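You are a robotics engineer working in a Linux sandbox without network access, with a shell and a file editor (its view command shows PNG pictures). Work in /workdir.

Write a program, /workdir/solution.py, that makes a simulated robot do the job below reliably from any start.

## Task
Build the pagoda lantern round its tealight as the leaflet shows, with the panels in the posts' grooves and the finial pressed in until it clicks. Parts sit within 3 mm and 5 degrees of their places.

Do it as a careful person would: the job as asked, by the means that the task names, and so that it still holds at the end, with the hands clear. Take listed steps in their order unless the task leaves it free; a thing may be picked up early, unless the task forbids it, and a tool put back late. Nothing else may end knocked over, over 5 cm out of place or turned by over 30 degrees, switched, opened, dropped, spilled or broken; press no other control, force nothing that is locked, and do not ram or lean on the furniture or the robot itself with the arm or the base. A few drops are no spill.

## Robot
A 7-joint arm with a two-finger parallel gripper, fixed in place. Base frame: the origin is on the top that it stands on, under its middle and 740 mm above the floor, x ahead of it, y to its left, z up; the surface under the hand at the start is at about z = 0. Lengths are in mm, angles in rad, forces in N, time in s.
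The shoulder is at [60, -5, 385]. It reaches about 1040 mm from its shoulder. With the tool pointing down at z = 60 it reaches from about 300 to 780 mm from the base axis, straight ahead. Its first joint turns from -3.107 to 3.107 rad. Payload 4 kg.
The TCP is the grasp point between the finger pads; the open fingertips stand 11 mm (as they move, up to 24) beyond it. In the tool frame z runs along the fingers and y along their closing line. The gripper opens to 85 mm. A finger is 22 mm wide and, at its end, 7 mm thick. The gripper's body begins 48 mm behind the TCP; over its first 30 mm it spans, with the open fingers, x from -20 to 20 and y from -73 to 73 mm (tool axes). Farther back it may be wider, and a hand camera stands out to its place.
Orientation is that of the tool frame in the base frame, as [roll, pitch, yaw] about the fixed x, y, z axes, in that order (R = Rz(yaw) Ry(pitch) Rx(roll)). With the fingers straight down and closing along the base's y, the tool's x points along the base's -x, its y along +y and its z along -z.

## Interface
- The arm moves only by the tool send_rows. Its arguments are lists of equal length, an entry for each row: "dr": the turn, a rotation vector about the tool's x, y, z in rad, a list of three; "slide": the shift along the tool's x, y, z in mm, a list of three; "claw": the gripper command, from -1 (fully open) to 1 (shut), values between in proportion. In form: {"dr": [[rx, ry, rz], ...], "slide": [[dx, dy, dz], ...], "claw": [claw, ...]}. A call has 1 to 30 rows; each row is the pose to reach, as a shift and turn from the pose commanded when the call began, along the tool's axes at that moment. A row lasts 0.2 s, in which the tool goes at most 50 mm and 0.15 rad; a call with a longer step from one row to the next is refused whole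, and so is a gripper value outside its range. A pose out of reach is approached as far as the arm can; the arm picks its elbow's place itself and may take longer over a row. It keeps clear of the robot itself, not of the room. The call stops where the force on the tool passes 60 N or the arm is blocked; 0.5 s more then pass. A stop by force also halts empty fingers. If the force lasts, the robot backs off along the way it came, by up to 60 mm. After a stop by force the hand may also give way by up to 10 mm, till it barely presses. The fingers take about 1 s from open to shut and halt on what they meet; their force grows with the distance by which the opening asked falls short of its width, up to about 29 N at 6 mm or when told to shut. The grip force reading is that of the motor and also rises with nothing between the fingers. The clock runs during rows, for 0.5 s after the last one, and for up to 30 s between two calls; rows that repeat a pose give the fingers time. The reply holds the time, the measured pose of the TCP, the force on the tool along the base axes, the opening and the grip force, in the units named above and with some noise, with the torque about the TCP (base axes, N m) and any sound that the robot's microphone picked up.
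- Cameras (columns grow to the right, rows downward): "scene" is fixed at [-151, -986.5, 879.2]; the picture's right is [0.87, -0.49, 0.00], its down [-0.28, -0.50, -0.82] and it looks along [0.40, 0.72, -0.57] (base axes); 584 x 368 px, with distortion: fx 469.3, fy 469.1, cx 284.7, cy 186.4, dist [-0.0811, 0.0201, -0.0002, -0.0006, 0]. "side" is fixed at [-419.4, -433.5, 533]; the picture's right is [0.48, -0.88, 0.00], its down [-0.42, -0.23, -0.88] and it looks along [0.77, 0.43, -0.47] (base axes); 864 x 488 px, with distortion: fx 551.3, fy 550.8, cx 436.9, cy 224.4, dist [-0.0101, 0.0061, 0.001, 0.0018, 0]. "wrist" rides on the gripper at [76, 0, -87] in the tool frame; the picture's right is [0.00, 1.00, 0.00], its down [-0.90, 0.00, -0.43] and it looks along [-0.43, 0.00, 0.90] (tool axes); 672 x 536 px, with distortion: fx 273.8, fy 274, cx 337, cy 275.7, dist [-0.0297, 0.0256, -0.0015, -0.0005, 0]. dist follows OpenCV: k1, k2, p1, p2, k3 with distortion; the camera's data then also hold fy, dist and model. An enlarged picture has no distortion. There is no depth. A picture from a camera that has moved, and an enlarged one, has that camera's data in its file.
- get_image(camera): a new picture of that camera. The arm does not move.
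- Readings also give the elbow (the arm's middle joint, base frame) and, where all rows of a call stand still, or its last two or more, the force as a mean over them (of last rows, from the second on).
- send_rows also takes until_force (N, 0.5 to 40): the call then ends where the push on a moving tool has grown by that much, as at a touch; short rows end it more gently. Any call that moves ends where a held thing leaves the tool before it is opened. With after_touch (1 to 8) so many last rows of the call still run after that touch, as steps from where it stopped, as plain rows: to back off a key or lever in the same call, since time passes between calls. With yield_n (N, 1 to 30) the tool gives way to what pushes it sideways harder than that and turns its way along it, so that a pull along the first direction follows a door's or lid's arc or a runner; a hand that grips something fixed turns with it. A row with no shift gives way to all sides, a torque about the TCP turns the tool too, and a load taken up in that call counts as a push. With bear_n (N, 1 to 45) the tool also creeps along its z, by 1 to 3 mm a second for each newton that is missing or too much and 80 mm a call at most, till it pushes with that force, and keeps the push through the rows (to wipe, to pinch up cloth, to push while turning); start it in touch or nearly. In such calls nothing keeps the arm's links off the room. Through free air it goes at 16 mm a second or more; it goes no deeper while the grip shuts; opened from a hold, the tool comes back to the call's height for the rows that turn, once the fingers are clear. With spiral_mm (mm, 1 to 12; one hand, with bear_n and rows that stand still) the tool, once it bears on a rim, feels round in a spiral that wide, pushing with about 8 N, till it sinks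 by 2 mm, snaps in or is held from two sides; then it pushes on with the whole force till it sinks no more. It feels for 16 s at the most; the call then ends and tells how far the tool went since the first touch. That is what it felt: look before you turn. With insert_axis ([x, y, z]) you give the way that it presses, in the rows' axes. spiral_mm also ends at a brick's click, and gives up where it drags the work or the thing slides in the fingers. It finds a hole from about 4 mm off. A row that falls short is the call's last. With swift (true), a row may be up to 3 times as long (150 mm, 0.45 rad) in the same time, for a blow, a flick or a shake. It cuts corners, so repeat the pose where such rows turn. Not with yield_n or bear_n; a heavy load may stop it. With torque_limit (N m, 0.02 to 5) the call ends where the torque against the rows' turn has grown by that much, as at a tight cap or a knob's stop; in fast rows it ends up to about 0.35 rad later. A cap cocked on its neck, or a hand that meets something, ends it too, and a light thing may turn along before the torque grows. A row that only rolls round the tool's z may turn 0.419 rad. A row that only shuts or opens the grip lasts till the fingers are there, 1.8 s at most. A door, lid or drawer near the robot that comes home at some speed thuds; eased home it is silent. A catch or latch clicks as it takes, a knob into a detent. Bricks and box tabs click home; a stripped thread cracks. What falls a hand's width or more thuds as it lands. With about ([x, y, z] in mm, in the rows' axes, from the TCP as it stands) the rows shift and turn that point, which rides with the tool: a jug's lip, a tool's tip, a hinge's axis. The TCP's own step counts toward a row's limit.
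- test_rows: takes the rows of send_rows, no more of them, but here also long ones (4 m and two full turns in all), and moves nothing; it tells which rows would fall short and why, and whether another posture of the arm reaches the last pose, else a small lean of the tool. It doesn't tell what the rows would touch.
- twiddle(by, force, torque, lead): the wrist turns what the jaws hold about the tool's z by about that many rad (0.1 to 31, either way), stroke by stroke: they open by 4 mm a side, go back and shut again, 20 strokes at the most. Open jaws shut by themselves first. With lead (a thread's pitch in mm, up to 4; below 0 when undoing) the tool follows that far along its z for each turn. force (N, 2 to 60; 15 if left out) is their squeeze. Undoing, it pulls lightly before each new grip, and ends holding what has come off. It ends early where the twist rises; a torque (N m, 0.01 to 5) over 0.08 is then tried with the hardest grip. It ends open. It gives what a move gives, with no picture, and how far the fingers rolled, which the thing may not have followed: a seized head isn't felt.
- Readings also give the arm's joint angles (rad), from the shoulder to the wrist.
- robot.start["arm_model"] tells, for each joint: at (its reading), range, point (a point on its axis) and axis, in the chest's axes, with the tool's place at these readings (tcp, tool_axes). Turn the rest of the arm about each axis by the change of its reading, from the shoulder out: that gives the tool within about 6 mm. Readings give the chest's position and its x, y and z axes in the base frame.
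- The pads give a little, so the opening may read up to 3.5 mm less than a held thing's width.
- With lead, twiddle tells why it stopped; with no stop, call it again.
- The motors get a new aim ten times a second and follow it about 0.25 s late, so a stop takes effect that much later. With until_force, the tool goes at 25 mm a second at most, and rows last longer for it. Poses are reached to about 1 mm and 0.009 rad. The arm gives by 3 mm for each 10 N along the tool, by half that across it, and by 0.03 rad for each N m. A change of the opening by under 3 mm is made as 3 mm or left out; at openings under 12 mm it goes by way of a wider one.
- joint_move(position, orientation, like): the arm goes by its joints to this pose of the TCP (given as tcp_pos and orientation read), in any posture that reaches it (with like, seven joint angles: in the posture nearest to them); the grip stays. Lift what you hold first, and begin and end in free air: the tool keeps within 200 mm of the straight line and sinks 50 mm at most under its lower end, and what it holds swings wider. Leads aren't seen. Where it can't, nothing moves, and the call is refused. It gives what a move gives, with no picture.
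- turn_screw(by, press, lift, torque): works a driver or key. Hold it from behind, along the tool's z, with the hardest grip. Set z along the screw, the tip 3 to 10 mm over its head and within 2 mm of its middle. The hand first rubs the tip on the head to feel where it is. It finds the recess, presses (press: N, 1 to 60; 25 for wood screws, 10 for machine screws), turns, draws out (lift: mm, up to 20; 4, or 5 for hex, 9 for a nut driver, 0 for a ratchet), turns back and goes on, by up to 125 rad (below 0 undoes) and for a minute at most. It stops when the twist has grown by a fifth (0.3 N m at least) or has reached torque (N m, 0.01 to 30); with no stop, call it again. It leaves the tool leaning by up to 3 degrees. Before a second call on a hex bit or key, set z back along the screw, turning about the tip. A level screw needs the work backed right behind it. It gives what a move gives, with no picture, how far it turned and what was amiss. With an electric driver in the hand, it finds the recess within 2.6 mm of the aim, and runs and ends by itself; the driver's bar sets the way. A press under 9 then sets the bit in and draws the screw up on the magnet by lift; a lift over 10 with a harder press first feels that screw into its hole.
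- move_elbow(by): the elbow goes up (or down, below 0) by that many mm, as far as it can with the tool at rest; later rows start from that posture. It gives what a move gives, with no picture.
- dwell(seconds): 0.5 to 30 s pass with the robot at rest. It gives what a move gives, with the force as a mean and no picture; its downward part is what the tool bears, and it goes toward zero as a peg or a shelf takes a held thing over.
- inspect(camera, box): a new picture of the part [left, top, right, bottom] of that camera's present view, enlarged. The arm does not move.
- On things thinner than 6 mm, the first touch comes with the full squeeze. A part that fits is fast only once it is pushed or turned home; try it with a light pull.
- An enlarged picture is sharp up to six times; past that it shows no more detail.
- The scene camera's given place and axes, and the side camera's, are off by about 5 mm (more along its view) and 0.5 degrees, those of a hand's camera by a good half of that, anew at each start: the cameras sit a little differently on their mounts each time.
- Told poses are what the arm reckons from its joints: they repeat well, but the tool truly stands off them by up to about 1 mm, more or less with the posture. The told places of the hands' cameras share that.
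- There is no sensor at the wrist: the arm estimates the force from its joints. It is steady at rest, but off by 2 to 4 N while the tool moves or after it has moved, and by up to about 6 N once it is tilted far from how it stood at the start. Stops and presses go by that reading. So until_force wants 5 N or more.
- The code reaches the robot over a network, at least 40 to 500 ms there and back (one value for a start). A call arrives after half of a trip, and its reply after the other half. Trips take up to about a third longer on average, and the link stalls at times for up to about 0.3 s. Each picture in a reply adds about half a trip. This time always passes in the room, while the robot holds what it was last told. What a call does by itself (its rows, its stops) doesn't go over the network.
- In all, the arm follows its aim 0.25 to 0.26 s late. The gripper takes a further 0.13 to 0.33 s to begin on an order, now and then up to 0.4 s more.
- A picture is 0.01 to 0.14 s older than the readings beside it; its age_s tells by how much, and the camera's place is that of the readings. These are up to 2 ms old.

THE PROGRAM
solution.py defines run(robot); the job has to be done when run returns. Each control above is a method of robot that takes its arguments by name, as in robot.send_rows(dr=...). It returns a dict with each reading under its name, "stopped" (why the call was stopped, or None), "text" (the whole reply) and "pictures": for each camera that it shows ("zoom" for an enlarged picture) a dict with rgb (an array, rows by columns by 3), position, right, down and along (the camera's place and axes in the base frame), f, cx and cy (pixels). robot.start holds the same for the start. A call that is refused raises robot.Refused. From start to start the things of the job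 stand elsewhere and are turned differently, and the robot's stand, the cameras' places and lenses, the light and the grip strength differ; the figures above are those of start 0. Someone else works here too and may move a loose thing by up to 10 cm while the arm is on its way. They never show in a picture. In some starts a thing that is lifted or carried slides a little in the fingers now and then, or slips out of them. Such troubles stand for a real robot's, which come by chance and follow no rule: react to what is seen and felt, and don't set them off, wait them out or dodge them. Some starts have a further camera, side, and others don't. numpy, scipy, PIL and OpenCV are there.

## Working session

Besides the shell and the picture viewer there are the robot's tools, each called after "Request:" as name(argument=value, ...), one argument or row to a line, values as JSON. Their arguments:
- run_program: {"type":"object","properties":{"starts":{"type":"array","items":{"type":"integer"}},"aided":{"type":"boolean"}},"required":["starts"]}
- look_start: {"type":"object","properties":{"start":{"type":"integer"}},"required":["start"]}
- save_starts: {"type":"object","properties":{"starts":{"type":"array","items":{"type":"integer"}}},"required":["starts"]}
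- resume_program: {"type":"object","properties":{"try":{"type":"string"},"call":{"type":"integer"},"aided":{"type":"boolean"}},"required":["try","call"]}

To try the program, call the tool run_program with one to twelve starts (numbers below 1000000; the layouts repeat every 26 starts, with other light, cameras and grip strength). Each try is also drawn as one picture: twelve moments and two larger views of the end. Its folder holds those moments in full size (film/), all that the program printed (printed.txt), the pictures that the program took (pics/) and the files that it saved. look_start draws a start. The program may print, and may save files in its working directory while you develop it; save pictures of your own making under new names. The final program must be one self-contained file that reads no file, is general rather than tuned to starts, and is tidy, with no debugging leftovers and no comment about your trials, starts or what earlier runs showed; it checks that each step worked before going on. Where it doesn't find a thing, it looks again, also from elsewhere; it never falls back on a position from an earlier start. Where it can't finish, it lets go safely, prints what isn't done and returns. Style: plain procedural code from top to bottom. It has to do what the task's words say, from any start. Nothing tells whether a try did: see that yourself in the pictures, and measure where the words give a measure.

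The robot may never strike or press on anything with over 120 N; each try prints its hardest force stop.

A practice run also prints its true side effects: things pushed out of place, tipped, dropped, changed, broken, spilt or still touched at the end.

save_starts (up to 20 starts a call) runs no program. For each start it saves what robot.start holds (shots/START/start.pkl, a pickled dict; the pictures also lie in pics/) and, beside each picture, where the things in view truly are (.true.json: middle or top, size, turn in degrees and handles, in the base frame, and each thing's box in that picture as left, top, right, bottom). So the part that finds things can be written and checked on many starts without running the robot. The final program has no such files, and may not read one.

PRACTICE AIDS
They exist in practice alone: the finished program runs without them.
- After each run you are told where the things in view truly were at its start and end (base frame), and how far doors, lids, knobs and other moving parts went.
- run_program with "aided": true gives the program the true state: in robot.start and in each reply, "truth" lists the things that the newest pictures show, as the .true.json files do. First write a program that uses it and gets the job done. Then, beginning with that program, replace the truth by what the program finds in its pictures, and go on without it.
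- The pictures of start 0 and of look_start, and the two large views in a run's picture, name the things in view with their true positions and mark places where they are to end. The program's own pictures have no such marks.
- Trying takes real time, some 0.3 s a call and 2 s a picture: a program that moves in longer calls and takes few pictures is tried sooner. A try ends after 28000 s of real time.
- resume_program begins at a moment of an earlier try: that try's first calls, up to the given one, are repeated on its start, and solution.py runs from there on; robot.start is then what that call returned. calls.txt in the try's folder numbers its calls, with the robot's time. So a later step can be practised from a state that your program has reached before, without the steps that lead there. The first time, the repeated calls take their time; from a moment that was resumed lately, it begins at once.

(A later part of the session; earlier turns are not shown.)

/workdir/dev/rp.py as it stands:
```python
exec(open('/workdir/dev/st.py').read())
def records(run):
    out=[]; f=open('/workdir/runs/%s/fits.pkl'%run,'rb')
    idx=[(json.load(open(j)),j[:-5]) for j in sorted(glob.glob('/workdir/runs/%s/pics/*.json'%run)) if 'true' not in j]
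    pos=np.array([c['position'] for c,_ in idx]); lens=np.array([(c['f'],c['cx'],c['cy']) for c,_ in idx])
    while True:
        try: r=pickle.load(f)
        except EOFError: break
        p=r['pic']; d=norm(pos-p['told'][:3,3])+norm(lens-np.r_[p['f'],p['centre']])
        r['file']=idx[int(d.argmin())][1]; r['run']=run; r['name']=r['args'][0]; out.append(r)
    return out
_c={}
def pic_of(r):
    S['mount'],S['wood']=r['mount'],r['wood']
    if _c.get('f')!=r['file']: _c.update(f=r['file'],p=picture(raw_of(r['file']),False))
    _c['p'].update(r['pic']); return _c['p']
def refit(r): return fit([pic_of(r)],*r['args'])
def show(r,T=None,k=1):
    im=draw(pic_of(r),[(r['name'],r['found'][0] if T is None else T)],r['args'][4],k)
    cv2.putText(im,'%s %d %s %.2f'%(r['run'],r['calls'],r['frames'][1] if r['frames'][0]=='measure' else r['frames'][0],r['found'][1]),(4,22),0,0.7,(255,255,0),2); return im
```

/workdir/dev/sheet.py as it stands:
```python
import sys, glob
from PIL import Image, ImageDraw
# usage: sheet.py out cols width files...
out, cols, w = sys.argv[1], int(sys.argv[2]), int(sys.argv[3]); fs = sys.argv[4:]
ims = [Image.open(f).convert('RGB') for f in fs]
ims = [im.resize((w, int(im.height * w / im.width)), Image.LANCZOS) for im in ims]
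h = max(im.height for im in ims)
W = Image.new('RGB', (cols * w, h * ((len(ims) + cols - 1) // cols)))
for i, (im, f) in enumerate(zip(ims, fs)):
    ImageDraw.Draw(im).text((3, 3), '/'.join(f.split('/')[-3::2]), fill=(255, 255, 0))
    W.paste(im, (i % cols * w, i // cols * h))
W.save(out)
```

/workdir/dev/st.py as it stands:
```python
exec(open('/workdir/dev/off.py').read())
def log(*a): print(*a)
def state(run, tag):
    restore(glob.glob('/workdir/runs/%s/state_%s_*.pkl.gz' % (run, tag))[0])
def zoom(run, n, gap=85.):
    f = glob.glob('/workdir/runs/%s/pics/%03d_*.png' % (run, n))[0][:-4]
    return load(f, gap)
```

```bash
cd /workdir; ls runs/050_start122 | head -30; grep -n "small roof\|MISSED\|lowered\|lined up\|base upper" runs/050_start122/log.txt | sed -n '/take small roof/,$p' | cut -c1-190 | head -90
```

```text
calls.txt
film
film.png
fits.pkl
joints.txt
log.txt
pics
printed.txt
solution.py
state_10_275.pkl.gz
state_11_294.pkl.gz
state_12_311.pkl.gz
state_13_600.pkl.gz
state_14_623.pkl.gz
state_1_86.pkl.gz
state_2_111.pkl.gz
state_3_130.pkl.gz
state_4_149.pkl.gz
state_5_170.pkl.gz
state_6_193.pkl.gz
state_7_213.pkl.gz
state_8_232.pkl.gz
state_9_251.pkl.gz
state_scene_537.pkl.gz
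154:[315 702 53] take small roof [ 259.05 -507.63    0.99   -0.13   -0.01   30.75] moved [ 0.21  0.11 -0.27] 0.88 true None
156:[324 722 54] held small roof [ 0.13 -0.02 -0.39] [ 0.   -0.14  0.04] 0.79 [0.79 0.63 0.44 0.32 0.79]
157:[324 722 54] base upper storey [363.86 -10.29 163.09  -0.06  -0.29  -2.26] [3.93 0.47 0.59] 0.74
158:[326 728 54]   lined up [-0.09 -0.07] [-0.01 -0.04  0.43]
159:[327 730 54]   lowered [0.19 0.02 6.6 ] [ 0.04 -0.01  0.42] True [-0.2, -0.5, -0.3]
160:[327 730 54] MISSED small roof 6.6 
161:[330 734 56] held small roof [ 0.01  0.   -0.39] [ 0.01 -0.02  0.03] 0.79 [0.79 0.79 0.42 0.32 0.79 0.79 0.79]
162:[330 734 56] base upper storey [364.82 -10.6  163.46  -0.05  -0.28  -2.01] [ 0.97 -0.27  0.36] 0.72
163:[332 740 56]   lined up [-0.57 -0.14] [-0.02 -0.02  0.06]
164:[333 743 56]   lowered [-0.47 -0.12  6.44] [-0.02 -0.11 -0.04] True [0.3, -0.7, 0.1]
165:[333 743 56] MISSED small roof 6.44 
166:[336 747 57] held small roof [ 0.01 -0.01 -0.53] [-0.   -0.03  0.03] 0.8 [0.8  0.8  0.42 0.28 0.8  0.8  0.8 ]
167:[336 747 57] base upper storey [365.23 -10.33 163.61  -0.05  -0.28  -1.97] [0.4  0.28 0.15] 0.63
168:[338 753 57]   lined up [ 0.05 -0.08] [ 0.04 -0.08 -0.09]
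169:[339 756 57]   lowered [ 0.   -0.19  6.13] [ 0.2  -0.13  0.11] True [-0.1, -1.1, -0.2]
170:[339 756 57] MISSED small roof 6.13 
171:[342 760 58] held small roof [ 0.    0.02 -0.91] [ 0.   -0.02  0.01] 0.8 [0.8  0.8  0.44 0.33 0.8  0.8  0.8 ]
172:[342 760 59] base upper storey [365.12 -10.5  163.63  -0.04  -0.28  -1.81] [-0.1  -0.18  0.02] 0.63
173:[344 766 59]   lined up [-0.35  0.37] [ 0.02 -0.06 -0.18]
174:[345 768 59]   lowered [0.29 1.06 6.07] [ 0.07 -0.08 -0.09] True [-0.4, -0.6, -0.5]
175:[345 768 59] MISSED small roof 6.07 
176:[348 773 60] held small roof [-0.02  0.02 -0.89] [-0.   -0.02 -0.02] 0.79 [0.78 0.78 0.42 0.29 0.79 0.79 0.79]
177:[348 773 60] base upper storey [365.06 -10.73 163.66  -0.03  -0.29  -1.97] [-0.05 -0.23  0.03] 0.69
178:[350 778 60]   lined up [ 0.24 -0.33] [-0.   -0.04 -0.08]
179:[351 781 60]   lowered [ 0.2  -1.26  6.17] [ 0.05 -0.1   0.08] True [-0.9, -1.4, -0.6]
180:[351 781 60] MISSED small roof 6.17 
181:[354 785 61] held small roof [ 0.03 -0.01 -0.87] [-0.   -0.02 -0.02] 0.81 [0.81 0.81 0.46 0.27 0.8  0.81 0.81]
182:[354 785 61] base upper storey [365.17 -10.58 163.29  -0.03  -0.29  -2.25] [ 0.1   0.15 -0.37] 0.65
183:[356 791 61]   lined up [-0.41 -0.31] [-0.14  0.23  0.21]
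184:[357 794 61]   lowered [-0.69 -0.18  6.4 ] [0.15 0.03 0.25] True [0.1, -1.7, -0.4]
185:[357 794 61] MISSED small roof 6.4 
186:[360 798 62] held small roof [-0.01 -0.02 -0.56] [-0.01 -0.01 -0.01] 0.79 [0.79 0.79 0.39 0.29 0.79 0.79 0.79]
187:[360 798 63] base upper storey [365.14 -10.35 163.56  -0.03  -0.29  -1.98] [-0.03  0.24  0.27] 0.62
188:[362 804 63]   lined up [-0.47 -0.27] [-0.11  0.08 -0.09]
189:[363 806 63]   lowered [0.42 0.01 6.06] [-0.05 -0.01 -0.02] True [0.3, -1.6, 0.4]
190:[363 806 63] MISSED small roof 6.06 
191:[366 811 64] held small roof [-0.    0.03 -0.91] [-0.   -0.04 -0.  ] 0.78 [0.78 0.78 0.42 0.23 0.78 0.78 0.78]
192:[366 811 64] base upper storey [364.9  -10.46 163.58  -0.02  -0.29  -1.81] [-0.24 -0.13  0.02] 0.6
193:[368 816 64]   lined up [-0.69  0.26] [-0.06  0.1   0.27]
194:[369 821 64]   lowered [ 0.38  0.26 -0.43] [0.05 0.01 0.26] True [-1.0, -0.3, 0.1]
195:[372 825 64] placed small roof [ 0.07  4.53 -0.74  0.24  0.05  0.09] 0.85 true None
196:[372 825 64] plan small roof cost 5.73 pick [ -2. 303. 264.  -0.   8.   0.] place [ -2. 307. 292.  -0.   8.   0.]
197:[375 828 65] take small roof [360.03 -10.12 205.73  -0.1    0.07  88.27] moved [ 0.11  0.13 -0.09] 0.86 true None
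199:[382 840 66] held small roof [ 0.05 -0.03 -0.15] [-0.19 -0.03 -0.06] 0.79 [0.79 0.79 0.45 0.36 0.79]
200:[382 840 66] base upper storey [364.73 -10.73 163.54  -0.01  -0.3   -1.23] [-0.16 -0.27 -0.04] 0.54
201:[384 845 66]   lined up [-0.01 -0.14] [-0.09 -0.26  0.07]
202:[385 848 66]   lowered [-0.36 -0.01  6.54] [ 0.02 -0.11  0.01] True [-0.7, -0.6, -0.9]
203:[385 848 66] MISSED small roof 6.54 
204:[388 852 67] held small roof [ 0.01 -0.01 -0.45] [-0.03 -0.02 -0.  ] 0.78 [0.78 0.77 0.42 0.27 0.78 0.78 0.78]
205:[388 852 67] base upper storey [364.72 -10.53 163.59  -0.02  -0.29  -1.16] [-0.02  0.2   0.05] 0.51
206:[390 858 67]   lined up [-0.48 -0.03] [ 0.02  0.28 -0.16]
207:[391 860 67]   lowered [-0.22  0.36  6.3 ] [ 0.09 -0.18 -0.14] True [-0.2, -1.9, -0.1]
208:[391 860 67] MISSED small roof 6.3 
209:[394 865 68] held small roof [ 0.01  0.02 -0.69] [-0.   -0.02  0.02] 0.78 [0.77 0.77 0.43 0.31 0.77 0.78 0.78]
210:[394 865 68] base upper storey [364.64 -10.54 163.76  -0.01  -0.3   -1.35] [-0.07 -0.01  0.17] 0.61
211:[396 871 68]   lined up [-0.05 -0.5 ] [-0.06  0.24  0.2 ]
212:[397 873 68]   lowered [0.12 0.2  6.14] [0.11 0.17 0.1 ] True [0.7, -1.1, -0.3]
213:[397 873 68] MISSED small roof 6.14 
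214:[400 878 70] held small roof [ 0.01 -0.01 -0.86] [-0.   -0.01  0.01] 0.8 [0.81 0.81 0.42 0.29 0.81 0.8  0.81]
215:[400 878 70] base upper storey [364.44 -10.45 163.67  -0.01  -0.3   -1.45] [-0.2   0.09 -0.09] 0.58
216:[402 883 70]   lined up [-0.09 -0.13] [-0.08 -0.02  0.03]
217:[403 886 70]   lowered [-0.    0.75  6.23] [-0.02 -0.1  -0.08] True [-0.9, -1.4, 0.1]
218:[403 886 70] MISSED small roof 6.23 
219:[406 890 71] held small roof [ 0.01 -0.01 -0.77] [ 0. -0.  0.] 0.77 [0.77 0.77 0.44 0.26 0.77 0.77 0.77]
220:[406 890 71] base upper storey [364.2  -10.69 163.66  -0.    -0.3   -1.49] [-0.24 -0.25 -0.  ] 0.66
221:[408 896 71]   lined up [-0.11 -0.31] [-0.01 -0.05 -0.18]
222:[409 899 71]   lowered [-0.04 -1.28  6.32] [-0.01 -0.03 -0.04] True [-0.3, -0.6, 0.1]
223:[409 899 71] MISSED small roof 6.32 
224:[412 903 72] held small roof [-0.    0.01 -0.68] [-0.01 -0.02  0.  ] 0.79 [0.79 0.79 0.42 0.28 0.79 0.79 0.79]
225:[412 903 73] base upper storey [364.46 -10.27 163.48  -0.    -0.3   -1.55] [ 0.25  0.42 -0.19] 0.71
226:[414 909 73]   lined up [-0.14 -0.17] [-0.09 -0.1  -0.01]
227:[415 912 73]   lowered [-0.77 -0.35  6.41] [-0.09 -0.07  0.08] True [-0.1, -1.1, -0.5]
228:[415 912 73] MISSED small roof 6.41 
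229:[418 916 74] held small roof [ 0.01 -0.   -0.59] [-0.   -0.    0.01] 0.81 [0.81 0.81 0.39 0.29 0.81 0.81 0.81]
230:[418 916 74] base upper storey [364.76 -10.29 163.5    0.    -0.3   -1.46] [ 0.29 -0.01  0.02] 0.56
231:[420 922 74]   lined up [ 0.13 -0.26] [ 0.37  0.08 -0.07]
232:[421 925 74]   lowered [ 0.78 -0.    6.39] [-0.08 -0.1   0.05] True [-0.5, -1.0, -0.3]
233:[421 925 74] MISSED small roof 6.39 
234:[424 929 75] held small roof [ 0.    0.   -0.61] [-0.01 -0.02 -0.  ] 0.79 [0.79 0.79 0.43 0.29 0.79 0.79 0.79]
235:[424 929 76] base upper storey [364.34 -10.09 163.51   0.01  -0.31  -1.57] [-0.42  0.19  0.01] 0.71
236:[426 935 76]   lined up [0.28 0.19] [-0.1  -0.06  0.08]
237:[427 939 76]   lowered [-0.53  0.19 -0.42] [-0.05  0.01 -0.03] True [-1.4, -1.6, -0.6]
238:[430 943 76] placed small roof [-0.46  3.83 -0.8   0.77  0.06 -0.29] 0.9 true None
239:[430 943 76] plan small roof cost 6.2 pick [ -2. 303. 264.  -0.   8.   0.] place [ -2. 306. 292.  -0.   7.   0.]
240:[433 947 77] take small roof [359.84 -10.81 205.7    0.02   0.07  88.18] moved [-0.37  0.41  0.02] 0.85 true None
242:[440 958 77] held small roof [ 0.28 -0.03  0.19] [ 0.04  0.02 -0.05] 0.79 [0.79 0.79 0.39 0.28 0.79]
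243:[440 958 78] base upper storey [367.12 -10.57 163.28   0.01  -0.28  -1.8 ] [ 2.79 -0.4  -0.24] 0.59
244:[442 964 78]   lined up [ 0.5  -0.31] [-0.11 -0.19 -0.21]
245:[443 966 78]   lowered [ 0.52 -0.12  6.5 ] [-0.05 -0.11 -0.24] True [-0.4, -1.2, -0.8]
246:[443 966 78] MISSED small roof 6.5 
```

```bash
cd /workdir; dev/ends.sh out/e1.png 048 050; cat dev/ends.sh
```

```text
#!/bin/bash
# usage: ends.sh out run... : first and last frame of each try
out=$1; shift; files=""
for r in "$@"; do for d in runs/${r}_start*; do files="$files $(ls $d/film/*.png | head -1) $(ls $d/film/*.png | tail -1)"; done; done
python3 dev/sheet.py $out 6 300 $files
```

```bash
cd /workdir; sed -n '140,157p;246,400p' runs/050_start122/log.txt | grep -v "held small\|lined up\|lowered" | cut -c1-170 | head -90; ls runs/050_start122/pics | sed -n '1,400p' | tr '\n' ' ' | cut -c1-2500; cat dev/fv.py
```

```text
[288 639 50]   post top [-43.82  44.91 123.21] 0.0
[288 639 50]   post top [ 44.08 -43.44 124.01] 0.79
[294 654 51] placed large roof [-0.22 -0.36 -0.39 -0.    0.03 -0.03] 0.98 true None
[294 654 51] plan upper storey cost 3.39 pick [-32. 555.  50.  -0.  -0.  40.] place [ -2. 300. 242.  -0.  -0.  -0.]
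[298 662 51] take upper storey [ 530.32 -295.96    0.62   -0.03   -0.02    8.22] moved [ 0.4   0.01 -0.18] 0.86 true None
[302 671 51] gap 42.0 36.0 [0.39 0.12 0.05]
[305 678 52] held upper storey [ 0.17 -0.02  0.17] [-0.16 -0.    0.05] 0.85 [0.85 0.86 0.35 0.35 0.86]
[305 678 52] base large roof [359.54 -10.35 116.83  -0.05   0.08  87.68] [-0.03 -0.18  0.24] 1.0
[311 691 53] placed upper storey [ 0.42 -0.3   0.65  0.01 -0.26 -0.12] 0.76 true None
[311 691 53] plan small roof cost 5.92 pick [-69. 548.  60.  -1.   8.   9.] place [ -2. 302. 291.  -0.   8.  -0.]
[315 702 53] take small roof [ 259.05 -507.63    0.99   -0.13   -0.01   30.75] moved [ 0.21  0.11 -0.27] 0.88 true None
[319 710 53] gap 24.0 37.0 [ 0.24 -0.37  0.54]
[324 722 54] base upper storey [363.86 -10.29 163.09  -0.06  -0.29  -2.26] [3.93 0.47 0.59] 0.74
[443 966 78] MISSED small roof 6.5 
[446 971 79] base upper storey [368.32 -10.61 163.62   0.01  -0.27  -1.74] [1.2  0.   0.33] 0.68
[449 979 79] MISSED small roof 6.37 
[452 983 80] base upper storey [368.29 -10.64 163.62   0.01  -0.26  -1.55] [-0.02 -0.04  0.  ] 0.65
[455 992 80] MISSED small roof 6.38 
[458 996 82] base upper storey [368.29 -10.8  163.55   0.01  -0.26  -2.1 ] [-0.   -0.16 -0.07] 0.71
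[461 1005 82] MISSED small roof 6.16 
[464 1009 83] base upper storey [368.   -10.64 163.74   0.01  -0.27  -2.04] [-0.29  0.15  0.19] 0.7
[467 1018 83] MISSED small roof 6.05 
[470 1022 85] base upper storey [368.36 -10.6  163.78   0.01  -0.26  -1.78] [0.36 0.05 0.04] 0.75
[473 1031 85] MISSED small roof 6.22 
[476 1035 87] base upper storey [368.23 -10.61 163.78   0.01  -0.26  -2.11] [-0.12 -0.02 -0.  ] 0.72
[479 1044 87] MISSED small roof 6.12 
[482 1048 88] base upper storey [368.12 -10.79 163.64   0.02  -0.27  -2.04] [-0.11 -0.18 -0.14] 0.54
[485 1057 88] MISSED small roof 6.26 
[488 1061 90] base upper storey [368.3  -10.4  164.01   0.02  -0.27  -2.07] [0.17 0.4  0.38] 0.61
[491 1070 90] MISSED small roof 5.88 
[494 1075 92] base upper storey [368.28 -10.52 163.87   0.02  -0.26  -2.07] [-0.02 -0.11 -0.15] 0.68
[497 1084 92] MISSED small roof 5.97 
[500 1088 93] base upper storey [368.25 -10.89 163.66   0.02  -0.25  -2.11] [-0.02 -0.37 -0.2 ] 0.7
[503 1097 93] MISSED small roof 6.33 
[506 1101 95] base upper storey [368.17 -10.65 163.99   0.01  -0.25  -2.05] [-0.08  0.24  0.33] 0.69
[509 1110 95] MISSED small roof 5.92 
[512 1114 97] base upper storey [368.24 -10.71 163.93   0.01  -0.25  -2.17] [ 0.07 -0.06 -0.06] 0.72
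[515 1123 97] MISSED small roof 5.79 
[520 1136 98] set down 0.9
[525 1147 100] lantern [358.98 -10.48 117.17  -0.02   0.04  87.85] 0.79
[540 1185 103] examine small roof [ 400. -220.   60.] -> [ 399.72 -220.84    1.49   -0.1     0.05   60.05] 1.0
[540 1185 103] confirm small roof [ 399.72 -220.84    1.49   -0.1     0.05   60.05] 0.96
[540 1185 104] plan small roof cost 5.9 pick [-33. 408.  60.  -0.   8.   3.] place [ -2. 302. 291.   0.   8.  -0.]
[544 1194 104] take small roof [ 399.77 -220.84    0.63   -0.13    0.05   60.07] moved [ 0.02 -0.04 -0.86] 0.88 true None
[548 1201 104] gap 24.0 36.8 [-0.33  0.06  0.15]
[552 1210 105] base upper storey [363.05 -10.59 163.61  -0.03  -0.25  -2.01] [3.67 0.32 0.77] 0.78
[555 1218 105] MISSED small roof 6.3 
[558 1222 107] base upper storey [364.2  -10.65 163.74  -0.03  -0.24  -2.02] [ 1.15 -0.02  0.13] 0.67
[561 1231 107] MISSED small roof 6.11 
[564 1235 109] base upper storey [364.33 -10.42 164.09  -0.02  -0.23  -1.68] [0.13 0.24 0.35] 0.63
[567 1244 109] MISSED small roof 5.66 
[570 1249 110] base upper storey [364.53 -10.31 164.12  -0.02  -0.23  -1.6 ] [0.2  0.11 0.02] 0.58
[573 1258 110] MISSED small roof 5.83 
[576 1262 112] base upper storey [364.46 -10.53 164.04  -0.01  -0.23  -1.58] [-0.06 -0.23 -0.08] 0.61
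[579 1271 112] MISSED small roof 5.52 
[582 1275 113] base upper storey [364.38 -10.66 163.97  -0.01  -0.23  -1.71] [-0.08 -0.13 -0.07] 0.7
[585 1284 113] MISSED small roof 5.69 
[588 1288 115] base upper storey [364.49 -10.49 163.81  -0.01  -0.22  -1.72] [ 0.1   0.18 -0.17] 0.68
[591 1297 115] MISSED small roof 5.96 
[594 1301 116] base upper storey [364.62 -10.36 164.13  -0.    -0.22  -1.41] [0.12 0.13 0.32] 0.6
[600 1316 117] placed small roof [-0.39  1.22 -1.49 -0.9   0.03 -0.78] 0.58 true None
[604 1323 118] examine holder [ 272.5 -152.5    0. ] -> [ 269.28 -151.     -0.02   -0.     -0.     21.28] 0.17
[604 1323 118] plan finial cost 47.91 pick [-40. 278.  27.  27.  37. -37.] place [ -5. 303. 295.  59.   3.  94.]
[608 1335 119] take finial [ 267.23 -145.99   16.93 -179.96   74.33  103.22] moved [-0.63  0.34  0.53] 0.82 true None
[612 1344 119] gap 21.2 36.8 [ 0.11 -0.02  0.06]
[617 1358 120] held finial [-0.08 -0.    0.24] [0.1  0.37 0.01] 0.89 [0.86 0.89 0.86 0.41 0.61]
[617 1358 120] base small roof [359.76 -11.59 206.71  -0.86  -0.1   87.58] [-1.01  3.4   1.14] 0.58
[623 1371 120] placed finial [-0.05 -0.04  0.15  0.6   0.14  0.  ] 0.86 true None
[626 1380 120] finial [359.47 -11.21 241.96  -0.27   0.41  87.58] 0.9
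[628 1385 120] touch [ 0.65  0.02 -1.01] [-1.6, -1.2, -0.2]
[629 1387 120] press 3.0 [ 0.75 -0.18 -1.21] [-1.6, -1.0, 5.9] False
[630 1389 120] press 5.0 [ 1.55 -0.48 -2.01] [-1.5, -1.4, 13.7] False
[631 1389 120] REPLY send_rows None {'heard': 'snap'}
[631 1392 120] press 7.0 [ 1.15  0.32 -3.01] [-3.0, -1.7, 26.3] True
[633 1396 120] END rss 274
000_scene.json 000_scene.png 000_side.json 000_side.png 000_wrist.json 000_wrist.png 004_wrist.json 004_wrist.png 006_wrist.json 006_wrist.png 010_wrist.json 010_wrist.png 016_wrist.json 016_wrist.png 019_wrist.json 019_wrist.png 022_wrist.json 022_wrist.png 024_wrist.json 024_wrist.png 027_wrist.json 027_wrist.png 029_wrist.json 029_wrist.png 033_wrist.json 033_wrist.png 038_wrist.json 038_wrist.png 039_zoom.json 039_zoom.png 043_zoom.json 043_zoom.png 047_zoom.json 047_zoom.png 050_zoom.json 050_zoom.png 053_zoom.json 053_zoom.png 058_zoom.json 058_zoom.png 063_zoom.json 063_zoom.png 069_wrist.json 069_wrist.png 070_zoom.json 070_zoom.png 074_wrist.json 074_wrist.png 075_zoom.json 075_zoom.png 081_wrist.json 081_wrist.png 082_zoom.json 082_zoom.png 083_zoom.json 083_zoom.png 084_zoom.json 084_zoom.png 085_zoom.json 085_zoom.png 086_zoom.json 086_zoom.png 087_zoom.json 087_zoom.png 092_wrist.json 092_wrist.png 093_zoom.json 093_zoom.png 094_zoom.json 094_zoom.png 100_wrist.json 100_wrist.png 101_zoom.json 101_zoom.png 105_wrist.json 105_wrist.png 106_zoom.json 106_zoom.png 107_zoom.json 107_zoom.png 112_wrist.json 112_wrist.png 115_wrist.json 115_wrist.png 116_zoom.json 116_zoom.png 121_zoom.json 121_zoom.png 130_zoom.json 130_zoom.png 137_zoom.json 137_zoom.png 142_zoom.json 142_zoom.png 152_zoom.json 152_zoom.png 159_zoom.json 159_zoom.png 164_zoom.json 164_zoom.png 174_zoom.json 174_zoom.png 181_zoom.json 181_zoom.png 187_zoom.json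 187_zoom.png 197_zoom.json 197_zoom.png 204_zoom.json 204_zoom.png 211_zoom.json 211_zoom.png 223_zoom.json 223_zoom.png 229_zoom.json 229_zoom.png 234_zoom.json 234_zoom.png 244_zoom.json 244_zoom.png 251_zoom.json 251_zoom.png 256_zoom.json 256_zoom.png 264_zoom.json 264_zoom.png 272_zoom.json 272_zoom.png 276_zoom.json 276_zoom.png 285_zoom.json 285_zoom.png 293_zoom.json 293_zoom.png 297_zoom.json 297_zoom.png 311_zoom.json 311_zoom.png 318_zoom.json 318_zoom.png 325_zoom.json 325_zoom.png 332_zoom.json 332_zoom.png 339_zoom.json 339_zoom.png 343_zoom.json 343_zoom.png 350_zoom.json 350_zoom.png 357_zoom.json 357_zoom.png 361_zoom.json 361_zoom.png 370_zoom.json 370_zoom.png 377_zoom.json 377_zoom.png 383_zoom.json 383_zoom.png 389_zoom.json 389_zoom.png 396_zoom.json 396_zoom.png 402_zoom.json 402_zoom.png 408_zoom.json 408_zoom.png 415_zoom.json 415_zoom.png 421_zoom.json 421_zoom.png 424_zoom.json 424_zoom.png 431_zoom.json 431_zoom.png 438_zoom.json 438_zoom.png 444_zoom.json 444_zoom.png 450_zoom.json 450_zoom.png 4
# usage: fv.py run_start call [k] [x0 y0 x1 y1 as fractions] -> out/a.png with all fits of that call
import sys
exec(open('/workdir/dev/rp.py').read())
R=records(sys.argv[1]); ims=[]
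k=float(sys.argv[3]) if len(sys.argv)>3 else 1
for c in map(int,sys.argv[2].split(',')):
    rs=[r for r in R if r['calls']==c]
    p=pic_of(rs[0])
    print(c,[(r['name'],round(r['found'][1],2)) for r in rs],p['f'],polar(p['hand']).round())
    im=draw(p,[(r['name'],r['found'][0]) for r in rs],(),int(k))
    if len(sys.argv)>4:
        b=list(map(float,sys.argv[4:8])); h,w=im.shape[:2]; im=im[int(b[1]*h):int(b[3]*h),int(b[0]*w):int(b[2]*w)]
    ims.append(im)
from PIL import Image
h=min(i.shape[0] for i in ims)
Image.fromarray(np.hstack([i[:h] for i in ims])).save('/workdir/out/a.png')
```

View /workdir/out/e1.png

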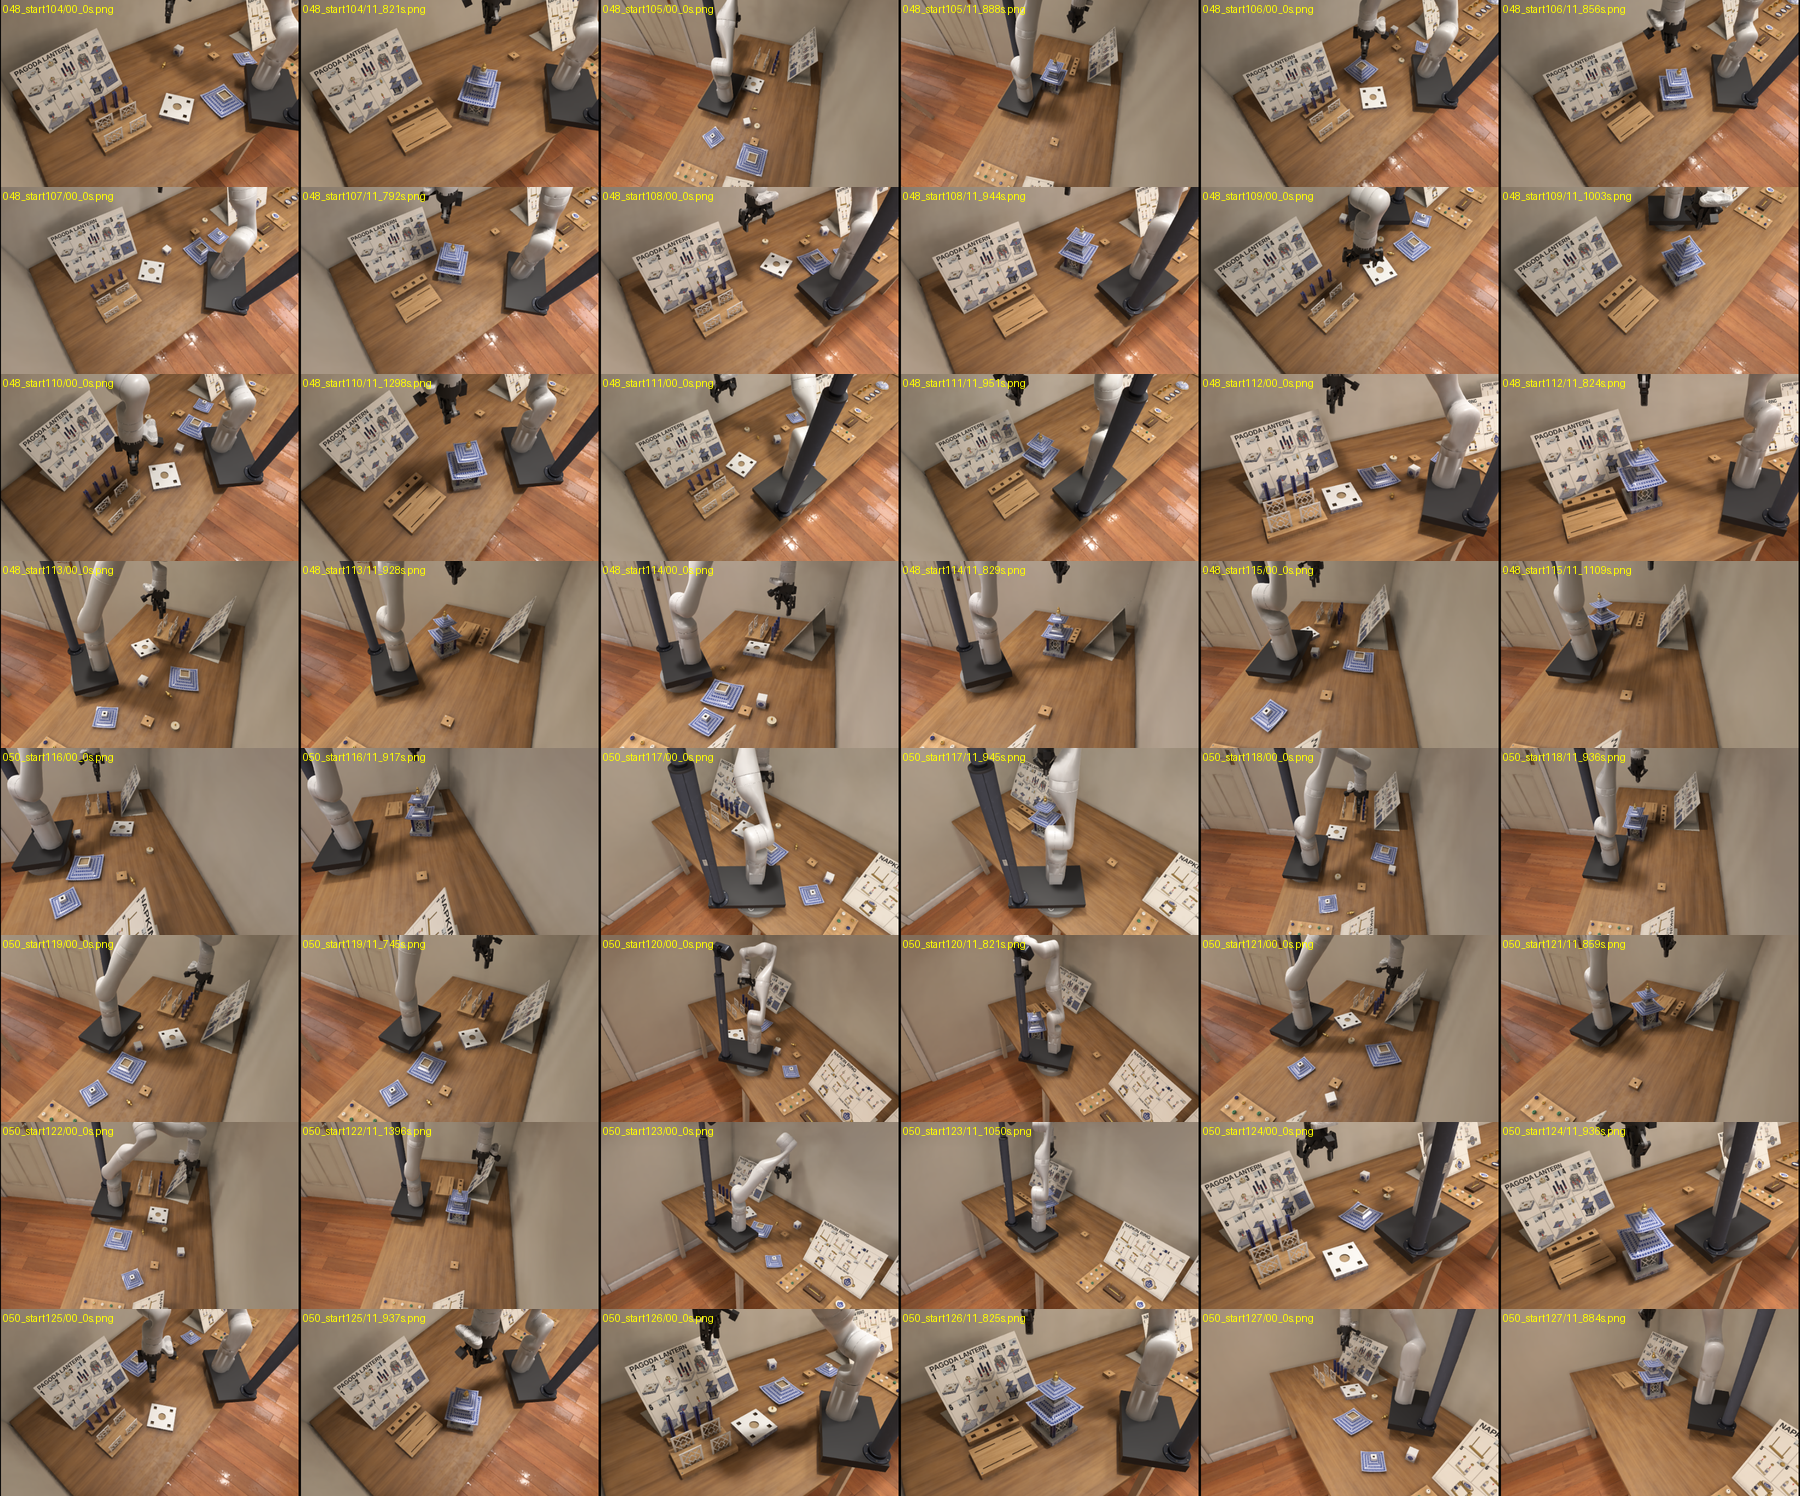

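```bash
cd /workdir; python3 dev/fv.py 050_start122 324 2; cat dev/rp.py | head -60; grep -h "base upper" runs/04[678]_*/log.txt runs/050_*/log.txt | awk '!s[FILENAME]++' | head -2; for d in runs/04[678]_* runs/050_*; do echo -n "$(basename $d) "; grep -h "base upper" $d/log.txt | head -1 | sed 's/.*\] \[/[/'; done | head -50
```

```text
324 [('small roof', 0.79), ('small roof', 0.63), ('small roof', 0.44), ('small roof', 0.32), ('small roof', 0.79), ('upper storey', 0.74)] 561.0 [ -2. 247. 290.  -0.   7.  -1.]
exec(open('/workdir/dev/st.py').read())
def records(run):
    out=[]; f=open('/workdir/runs/%s/fits.pkl'%run,'rb')
    idx=[(json.load(open(j)),j[:-5]) for j in sorted(glob.glob('/workdir/runs/%s/pics/*.json'%run)) if 'true' not in j]
    pos=np.array([c['position'] for c,_ in idx]); lens=np.array([(c['f'],c['cx'],c['cy']) for c,_ in idx])
    while True:
        try: r=pickle.load(f)
        except EOFError: break
        p=r['pic']; d=norm(pos-p['told'][:3,3])+norm(lens-np.r_[p['f'],p['centre']])
        r['file']=idx[int(d.argmin())][1]; r['run']=run; r['name']=r['args'][0]; out.append(r)
    return out
_c={}
def pic_of(r):
    S['mount'],S['wood']=r['mount'],r['wood']
    if _c.get('f')!=r['file']: _c.update(f=r['file'],p=picture(raw_of(r['file']),False))
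    _c['p'].update(r['pic']); return _c['p']
def refit(r): return fit([pic_of(r)],*r['args'])
def show(r,T=None,k=1):
    im=draw(pic_of(r),[(r['name'],r['found'][0] if T is None else T)],r['args'][4],k)
    cv2.putText(im,'%s %d %s %.2f'%(r['run'],r['calls'],r['frames'][1] if r['frames'][0]=='measure' else r['frames'][0],r['found'][1]),(4,22),0,0.7,(255,255,0),2); return im
[438 983 79] base upper storey [ 33.18 330.67 162.82   0.02   0.11  49.51] [-0.38  0.27  0.25] 0.89
046_start89 [-0.38  0.27  0.25] 0.89
046_start90 [-1.16  0.35  0.26] 0.56
046_start91 [ 0.02 -1.97  0.03] 0.85
046_start92 [-0.16 -1.38  0.08] 0.9
046_start93 [ 0.33 -0.03  0.03] 0.79
046_start94 [ 0.14 -0.35  0.32] 0.78
046_start95 [-0.07 -0.28  0.17] 0.84
047_start100 [-0.07 -0.35  0.45] 0.81
047_start101 [-0.1   0.17  0.37] 0.71
047_start102 [-0.32  0.49  0.09] 0.8
047_start103 [2.46 0.32 0.07] 0.67
047_start96 [-0.01 -0.08  0.41] 0.72
047_start97 [ 0.02 -0.23  0.01] 0.83
047_start98 [-0.11 -0.12 -0.07] 0.83
047_start99 [1.41 0.08 0.48] 0.88
048_start104 [ 0.05 -0.19 -0.06] 0.88
048_start105 [ 0.05  0.29 -0.31] 0.76
048_start106 [-0.14  0.23  0.1 ] 0.78
048_start107 [ 0.25 -0.28  0.14] 0.7
048_start108 [ 0.55 -0.18  0.11] 0.74
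048_start109 [ 0.03 -0.11  0.08] 0.79
048_start110 [-0.22  0.03  0.24] 0.91
048_start111 [0.13 0.28 0.04] 0.59
048_start112 [-0.23 -0.38  0.37] 0.78
048_start113 [ 0.33 -0.14  0.1 ] 0.64
048_start114 [-0.46 -1.09  0.43] 0.83
048_start115 [-0.53  0.29  0.51] 0.85
050_start116 [ 0.35 -1.28  0.35] 0.78
050_start117 [-0.06 -0.96  0.25] 0.72
050_start118 [ 0.03 -1.29  0.12] 0.91
050_start119 050_start120 [-0.23  0.44  0.24] 0.83
050_start121 [-0.39  0.02 -0.26] 0.85
050_start122 [3.93 0.47 0.59] 0.74
050_start123 [-0.06  0.03  0.05] 0.7
050_start124 [ 0.18 -0.19  0.19] 0.8
050_start125 [0.99 0.12 0.11] 0.65
050_start126 [ 0.36 -0.19  0.42] 0.82
050_start127 [ 0.09 -0.13  0.07] 0.93
```

View /workdir/out/a.png

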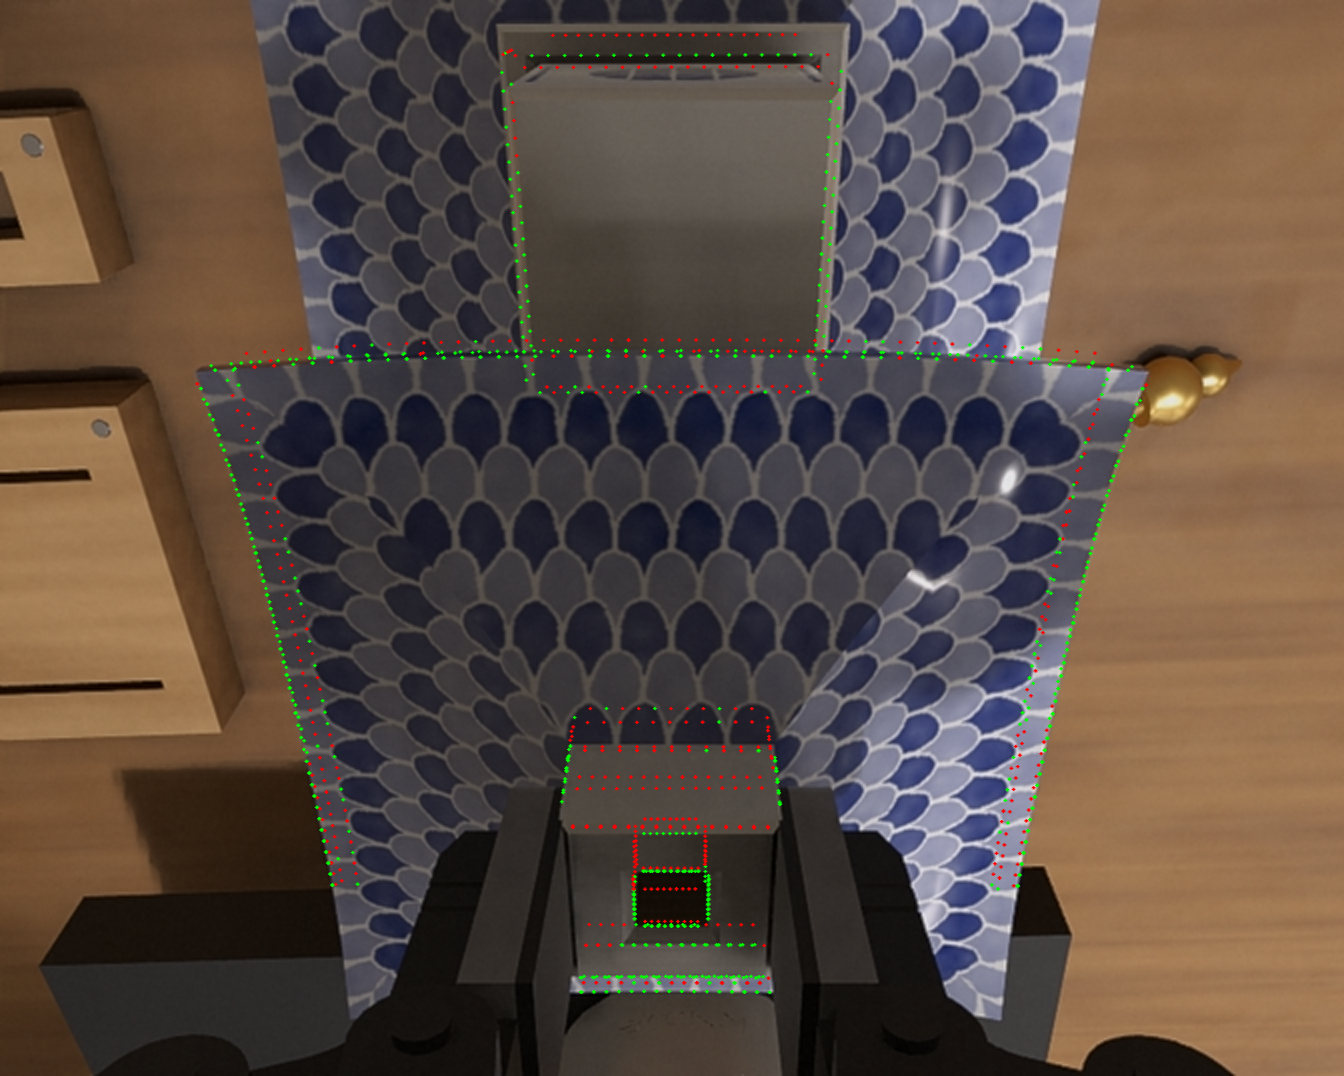

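```bash
cd /workdir; cat dev/src/20_models.py; sed -n '/^def fit/,$p' dev/src/30_vision.py
```

```text
# ---------------------------------------------------------------- the kit's shapes
# An edge is a row: point, direction, the normals of its two faces, its rounding, and its kind.
# PLAIN edges show as a change of shade, OUTLINE edges also change colour where they bound the
# part in the picture, RIM edges always change colour toward their second face, and SMOOTH
# edges show only where they bound the part.

PLAIN, OUTLINE, RIM, SMOOTH = range(4)
X, Y, Z = np.eye(3)

PLINTH_TOP, SOCKET_AT, SOCKET_FLOOR, RECESS_FLOOR = 24.0, 44.1, 8.0, 18.0
POST_LENGTH, PANEL_WIDTH, PANEL_HEIGHT = 116.0, 79.0, 98.0
RACK_FLOOR, RACK_TOP = 8.0, 26.0
FINIAL_BALL = 21.3


def edge(points, face_a, face_b, kind, step=2.0, rounding=0.0):
    points = np.array(points, float)
    along = np.r_[0, np.cumsum(norm(np.diff(points, axis=0)))]
    count = max(1, int(round(along[-1] / step)))
    ends = np.array([np.interp(np.linspace(0, along[-1], count + 1), along, c) for c in points.T]).T
    way = np.diff(ends, axis=0)
    rest = np.r_[face_a, face_b, rounding, kind]
    return np.hstack([(ends[1:] + ends[:-1]) / 2, way / norm(way)[:, None], np.tile(rest, (count, 1))])


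def repeated(rows, times):
    """The edges together with their copies turned round the part's axis."""
    rows = np.vstack(rows)
    copies = []
    for k in range(times):
        copy = rows.copy()
        copy[:, :12] = apply(pose(yaw=360.0 * k / times), rows[:, :12].reshape(-1, 3)).reshape(-1, 12)
        copies.append(copy)
    return np.vstack(copies)


def moved(rows, d):
    return rows + np.r_[d, np.zeros(11)]


def square(half, z, face_a, face_b, kind, step=2.0, rounding=0.0):
    end = half - 0.8
    return repeated([edge([(half, -end, z), (half, end, z)], face_a, face_b, kind, step, rounding)], 4)


def circle(radius, z, face_a, face_b, kind, count, rounding=0.0):
    return repeated([edge([(radius, -0.1, z), (radius, 0.1, z)], face_a, face_b, kind, 1, rounding)], count)


def block(half_x, half_y, low, high, x=0.0, y=0.0):
    """A box as its middle and half sizes."""
    return np.array([x, y, (low + high) / 2, half_x, half_y, (high - low) / 2])


def plinth_model():
    socket = moved(square(8.5, PLINTH_TOP, Z, -X, RIM, 1.5), (SOCKET_AT, SOCKET_AT, 0))
    return dict(edges=np.vstack([square(68, PLINTH_TOP, Z, X, RIM, 3), repeated([socket], 4),
                                 circle(20.15, PLINTH_TOP, Z, -X, RIM, 40)]),
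                solids=[block(68, 68, 0, PLINTH_TOP)], colour='pale', turns=4)


def tealight_model(top=17.0, radius=19.0):
    flame = [(22.5, 3.75), (24.5, 3.65), (26.5, 3.2), (28.5, 2.55), (30.5, 1.8), (32.3, 0.95)]
    side = edge([(radius, 0, 1.5), (radius, 0, top - 1)], *[pose(yaw=a)[:3, 0] for a in (-3.75, 3.75)], SMOOTH, 1.5)
    return dict(edges=np.vstack([circle(radius, top, Z, X, OUTLINE, 72), circle(radius, 0.8, -Z, X, OUTLINE, 72),
                                 circle(17, top, Z, Z, PLAIN, 36), repeated([side], 48)]),
                balls=np.array(flame), solids=[block(13.4, 13.4, 0, top - 1)],
                hull=[block(19, 8, 0, top), block(8, 19, 0, top), block(15, 15, 0, top), block(4, 4, top, 33)],
                colour='pale', turns=0)


def post_model(rounding=0.9):
    rows = [edge([(8, 8, 2), (8, 8, POST_LENGTH - 2)], X, Y, OUTLINE, 2.5, rounding)]
    for z, face in ((POST_LENGTH, Z), (0, -Z)):
        for s in (1, -1):
            rows.append(edge([(8, 3 * s, z), (8, 7 * s, z)], face, X, OUTLINE, 0.7, rounding))
            rows.append(edge([(4.8, 2 * s, z), (7, 2 * s, z)], face, -s * Y, PLAIN, 0.8, rounding))
        rows.append(edge([(4.05, -1.5, z), (4.05, 1.5, z)], face, X, PLAIN, 0.75))
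    corners = [block(2.6, 2.6, 0.4, POST_LENGTH - 0.4, 5 * a, 5 * b) for a in (1, -1) for b in (1, -1)]
    return dict(edges=repeated(rows, 4), solids=corners + [block(4, 4, 0, POST_LENGTH)],
                hull=[block(8, 8, 0, POST_LENGTH)], colour='navy', turns=4)


def panel_model():
    w, h, t = PANEL_WIDTH / 2, PANEL_HEIGHT, 1.5
    rows = []
    for z, face in ((h, Z), (0, -Z)):
        rows.append(edge([(1 - w, t, z), (w - 1, t, z)], face, Y, OUTLINE, 2))
        rows.append(edge([(w, -1.0, z), (w, 1.0, z)], face, X, OUTLINE, 0.12))
    for s in (1, -1):
        rows.append(edge([(w, s * t, 1), (w, s * t, h - 1)], X, s * Y, OUTLINE, 2.5))
    return dict(edges=repeated(rows, 2), solids=[block(w, t, 0, h)], colour='pale', turns=2)


def roof_model(half, eave, sweep, neck, top, collar, hole, flare, lip, bevel=0.6, power=3.0):
    """half, eave, sweep: the eaves' half width, height and rise at the corners; neck, top, collar:
    the collar's foot, top and half width; hole, flare: its opening's half width and chamfer."""
    u = np.linspace(-0.98, 0.98, 25)
    line = np.c_[np.full(25, half), half * u, eave + sweep * np.abs(u) ** power]
    rows = [edge(line, Z, X, RIM, half / 25),
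            edge([(collar, collar, neck + 1), (collar, collar, top - 1)], X, Y, PLAIN, 2)]
    edges = np.vstack([repeated(rows, 4), square(collar, top, Z, X, PLAIN, collar / 8, bevel),
                       square(collar, neck, X, X, PLAIN, collar / 6),
                       square(hole, top - flare, Z, -X, RIM, max(hole / 8, 0.8))])
    steps = [block(collar + f * (half - collar), collar + f * (half - collar), eave - 2, eave + g * (neck - eave))
             for f, g in ((0.15, 0.7), (0.35, 0.4), (0.6, 0.15))]
    opening = hole + flare
    walls = [block((collar - opening) / 2, collar - 0.3, neck, top - 0.3, s * (collar + opening) / 2 - 0.3 * s)
             for s in (1, -1)]
    walls += [w[[1, 0, 2, 4, 3, 5]] for w in walls]
    return dict(edges=edges, solids=steps + walls + [block(half - 0.5, half - 0.5, eave - 2.5, eave - 0.5)],
                hull=steps + [block(half, half, eave - 3, eave + sweep), block(collar, collar, 0, top),
                              block(lip, lip, 0, eave)], colour='pale', turns=4)


def storey_model(bevel=1.2):
    slope = (X + Z) / np.sqrt(2)
    rows = [edge([(21, 21, 2.5), (21, 21, 47.5)], X, Y, OUTLINE)]
    rings = [square(21 - bevel, 50, Z, slope, OUTLINE), square(21, 50 - bevel, slope, X, OUTLINE),
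             square(21 - bevel, 0, -Z, slope * (1, 1, -1), OUTLINE), square(21, bevel, slope * (1, 1, -1), X, OUTLINE)]
    return dict(edges=np.vstack([repeated(rows, 4)] + rings),
                solids=[block(21, 21, bevel, 50 - bevel), block(21 - bevel, 21 - bevel, 0, 50)],
                colour='pale', turns=4)


def finial_model():
    """The finial is turned on a lathe: its outline is that of a chain of balls (height, radius)."""
    balls = [(4.2, 4), (5.6, 4), (7, 4), (FINIAL_BALL, 10.8), (36.4, 6.8), (41.3, 3.5), (43, 2.8), (44.8, 2), (47, 1.05)]
    return dict(edges=np.vstack([circle(8, 10.1, -Z, X, OUTLINE, 36), circle(2.7, 0, -Z, X, OUTLINE, 16)]),
                balls=np.array(balls, float), solids=[block(5.6, 5.6, 10.3, 14)],
                hull=[block(4, 4, 0, 10), block(9, 9, 10, 31), block(5, 5, 31, 47)], colour='gold', turns=0)


def holder_model():
    """The wooden block with a hole that is screwed to the table."""
    return dict(edges=np.vstack([square(24, 20, Z, X, PLAIN), circle(4.8, 20, Z, -X, PLAIN, 24)]),
                solids=[block(24, 24, 0, 20)], colour='pit', turns=4)


MODELS = {'plinth': plinth_model(), 'tealight': tealight_model(), 'post': post_model(), 'panel': panel_model(),
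          'large roof': roof_model(78, 11, 8.5, 39, 54, 27, 21.5, 0.6, 58.5, 0.0),
          'upper storey': storey_model(),
          'small roof': roof_model(52, 10, 6, 31, 45, 12, 4.25, 1.7, 27.5, 0.3),
          'finial': finial_model(), 'holder': holder_model()}
# The robot's stand: its plate and the head of its mast as boxes, its round parts as x, y, radius and height.
PLATE, MAST_HEAD = block(108, 177, 68, 101, 12, 43), block(55, 55, 790, 900, -35, 180)
COLUMNS = np.array([(-53, 180, 30, 900), (-53, 180, 44, 116), (0, 0, 108, 68), (60, 0, 50, 440)])
STAND = np.array([PLATE] + [block(radius, radius, 0, min(top, 300), x, y) for x, y, radius, top in COLUMNS])
KIT = {'plinth': 1, 'large roof': 1, 'small roof': 1, 'panel': 4, 'post': 4, 'upper storey': 1, 'tealight': 1, 'finial': 1}
LENGTH = {'post': POST_LENGTH, 'panel': PANEL_HEIGHT, 'upper storey': 50}  # of the parts whose ends are alike


def variants(name):
    """The turns that leave a part looking the same."""
    turns = MODELS[name]['turns'] or 16
    return [pose(yaw=360.0 * k / turns) for k in range(turns)]


def end_for_end(name, T):
    return T @ pose(z=LENGTH[name], roll=180)
def fit(pics, name, T, prior, spread, others=(), coarse=True):
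    """Fit a part to pictures. spread says how far it may be from T, as three shifts and three
    turns of the frame prior. Gives its pose, the share of its edges that were found, and the
    information matrix of that frame."""
    model, local = MODELS[name], inv(prior) @ T
    spread = np.r_[spread[:3], np.radians(spread[3:])]
    frame = search(pics, model, prior, local, spread, others) if coarse else prior
    share, information = 0.0, np.diag(spread ** -2)
    for reach in (4, 3, 2.5, 2, 2):
        rows, offsets, strengths = [], [], []
        for pic in pics:
            point, uv, normal, _ = contour(pic, model, frame @ local, others)
            if len(point):
                offset, strength = edge_offsets(pic, uv, normal, reach)
                rows.append(np.einsum('nij,ni->nj', pixel_motion(pic, frame, apply(local, point)), normal))
                offsets.append(offset)
                strengths.append(strength)
        if sum(map(len, rows)) < 12:
            return T, 0.0, information
        rows, offsets, strengths = np.vstack(rows), np.concatenate(offsets), np.concatenate(strengths)
        trust, away, change = step_up(strengths, 3, 16), untwist(inv(prior) @ frame), np.zeros(6)
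        for scale in (reach, 0.5 * reach, 0.35 * reach):
            weight = trust / (1 + ((offsets - rows @ change) / scale) ** 2) ** 2
            information = rows.T @ (rows * weight[:, None]) + np.diag(spread ** -2)
            change = np.linalg.solve(information, rows.T @ (weight * offsets) - away / spread ** 2)
        frame = frame @ twist(change)
        close = np.abs(offsets - rows @ change) < np.maximum(1.0, 0.25 * norm(rows[:, :3]))
        share = float(np.mean(close & (strengths > 5)))
    return frame @ local, share, information
```

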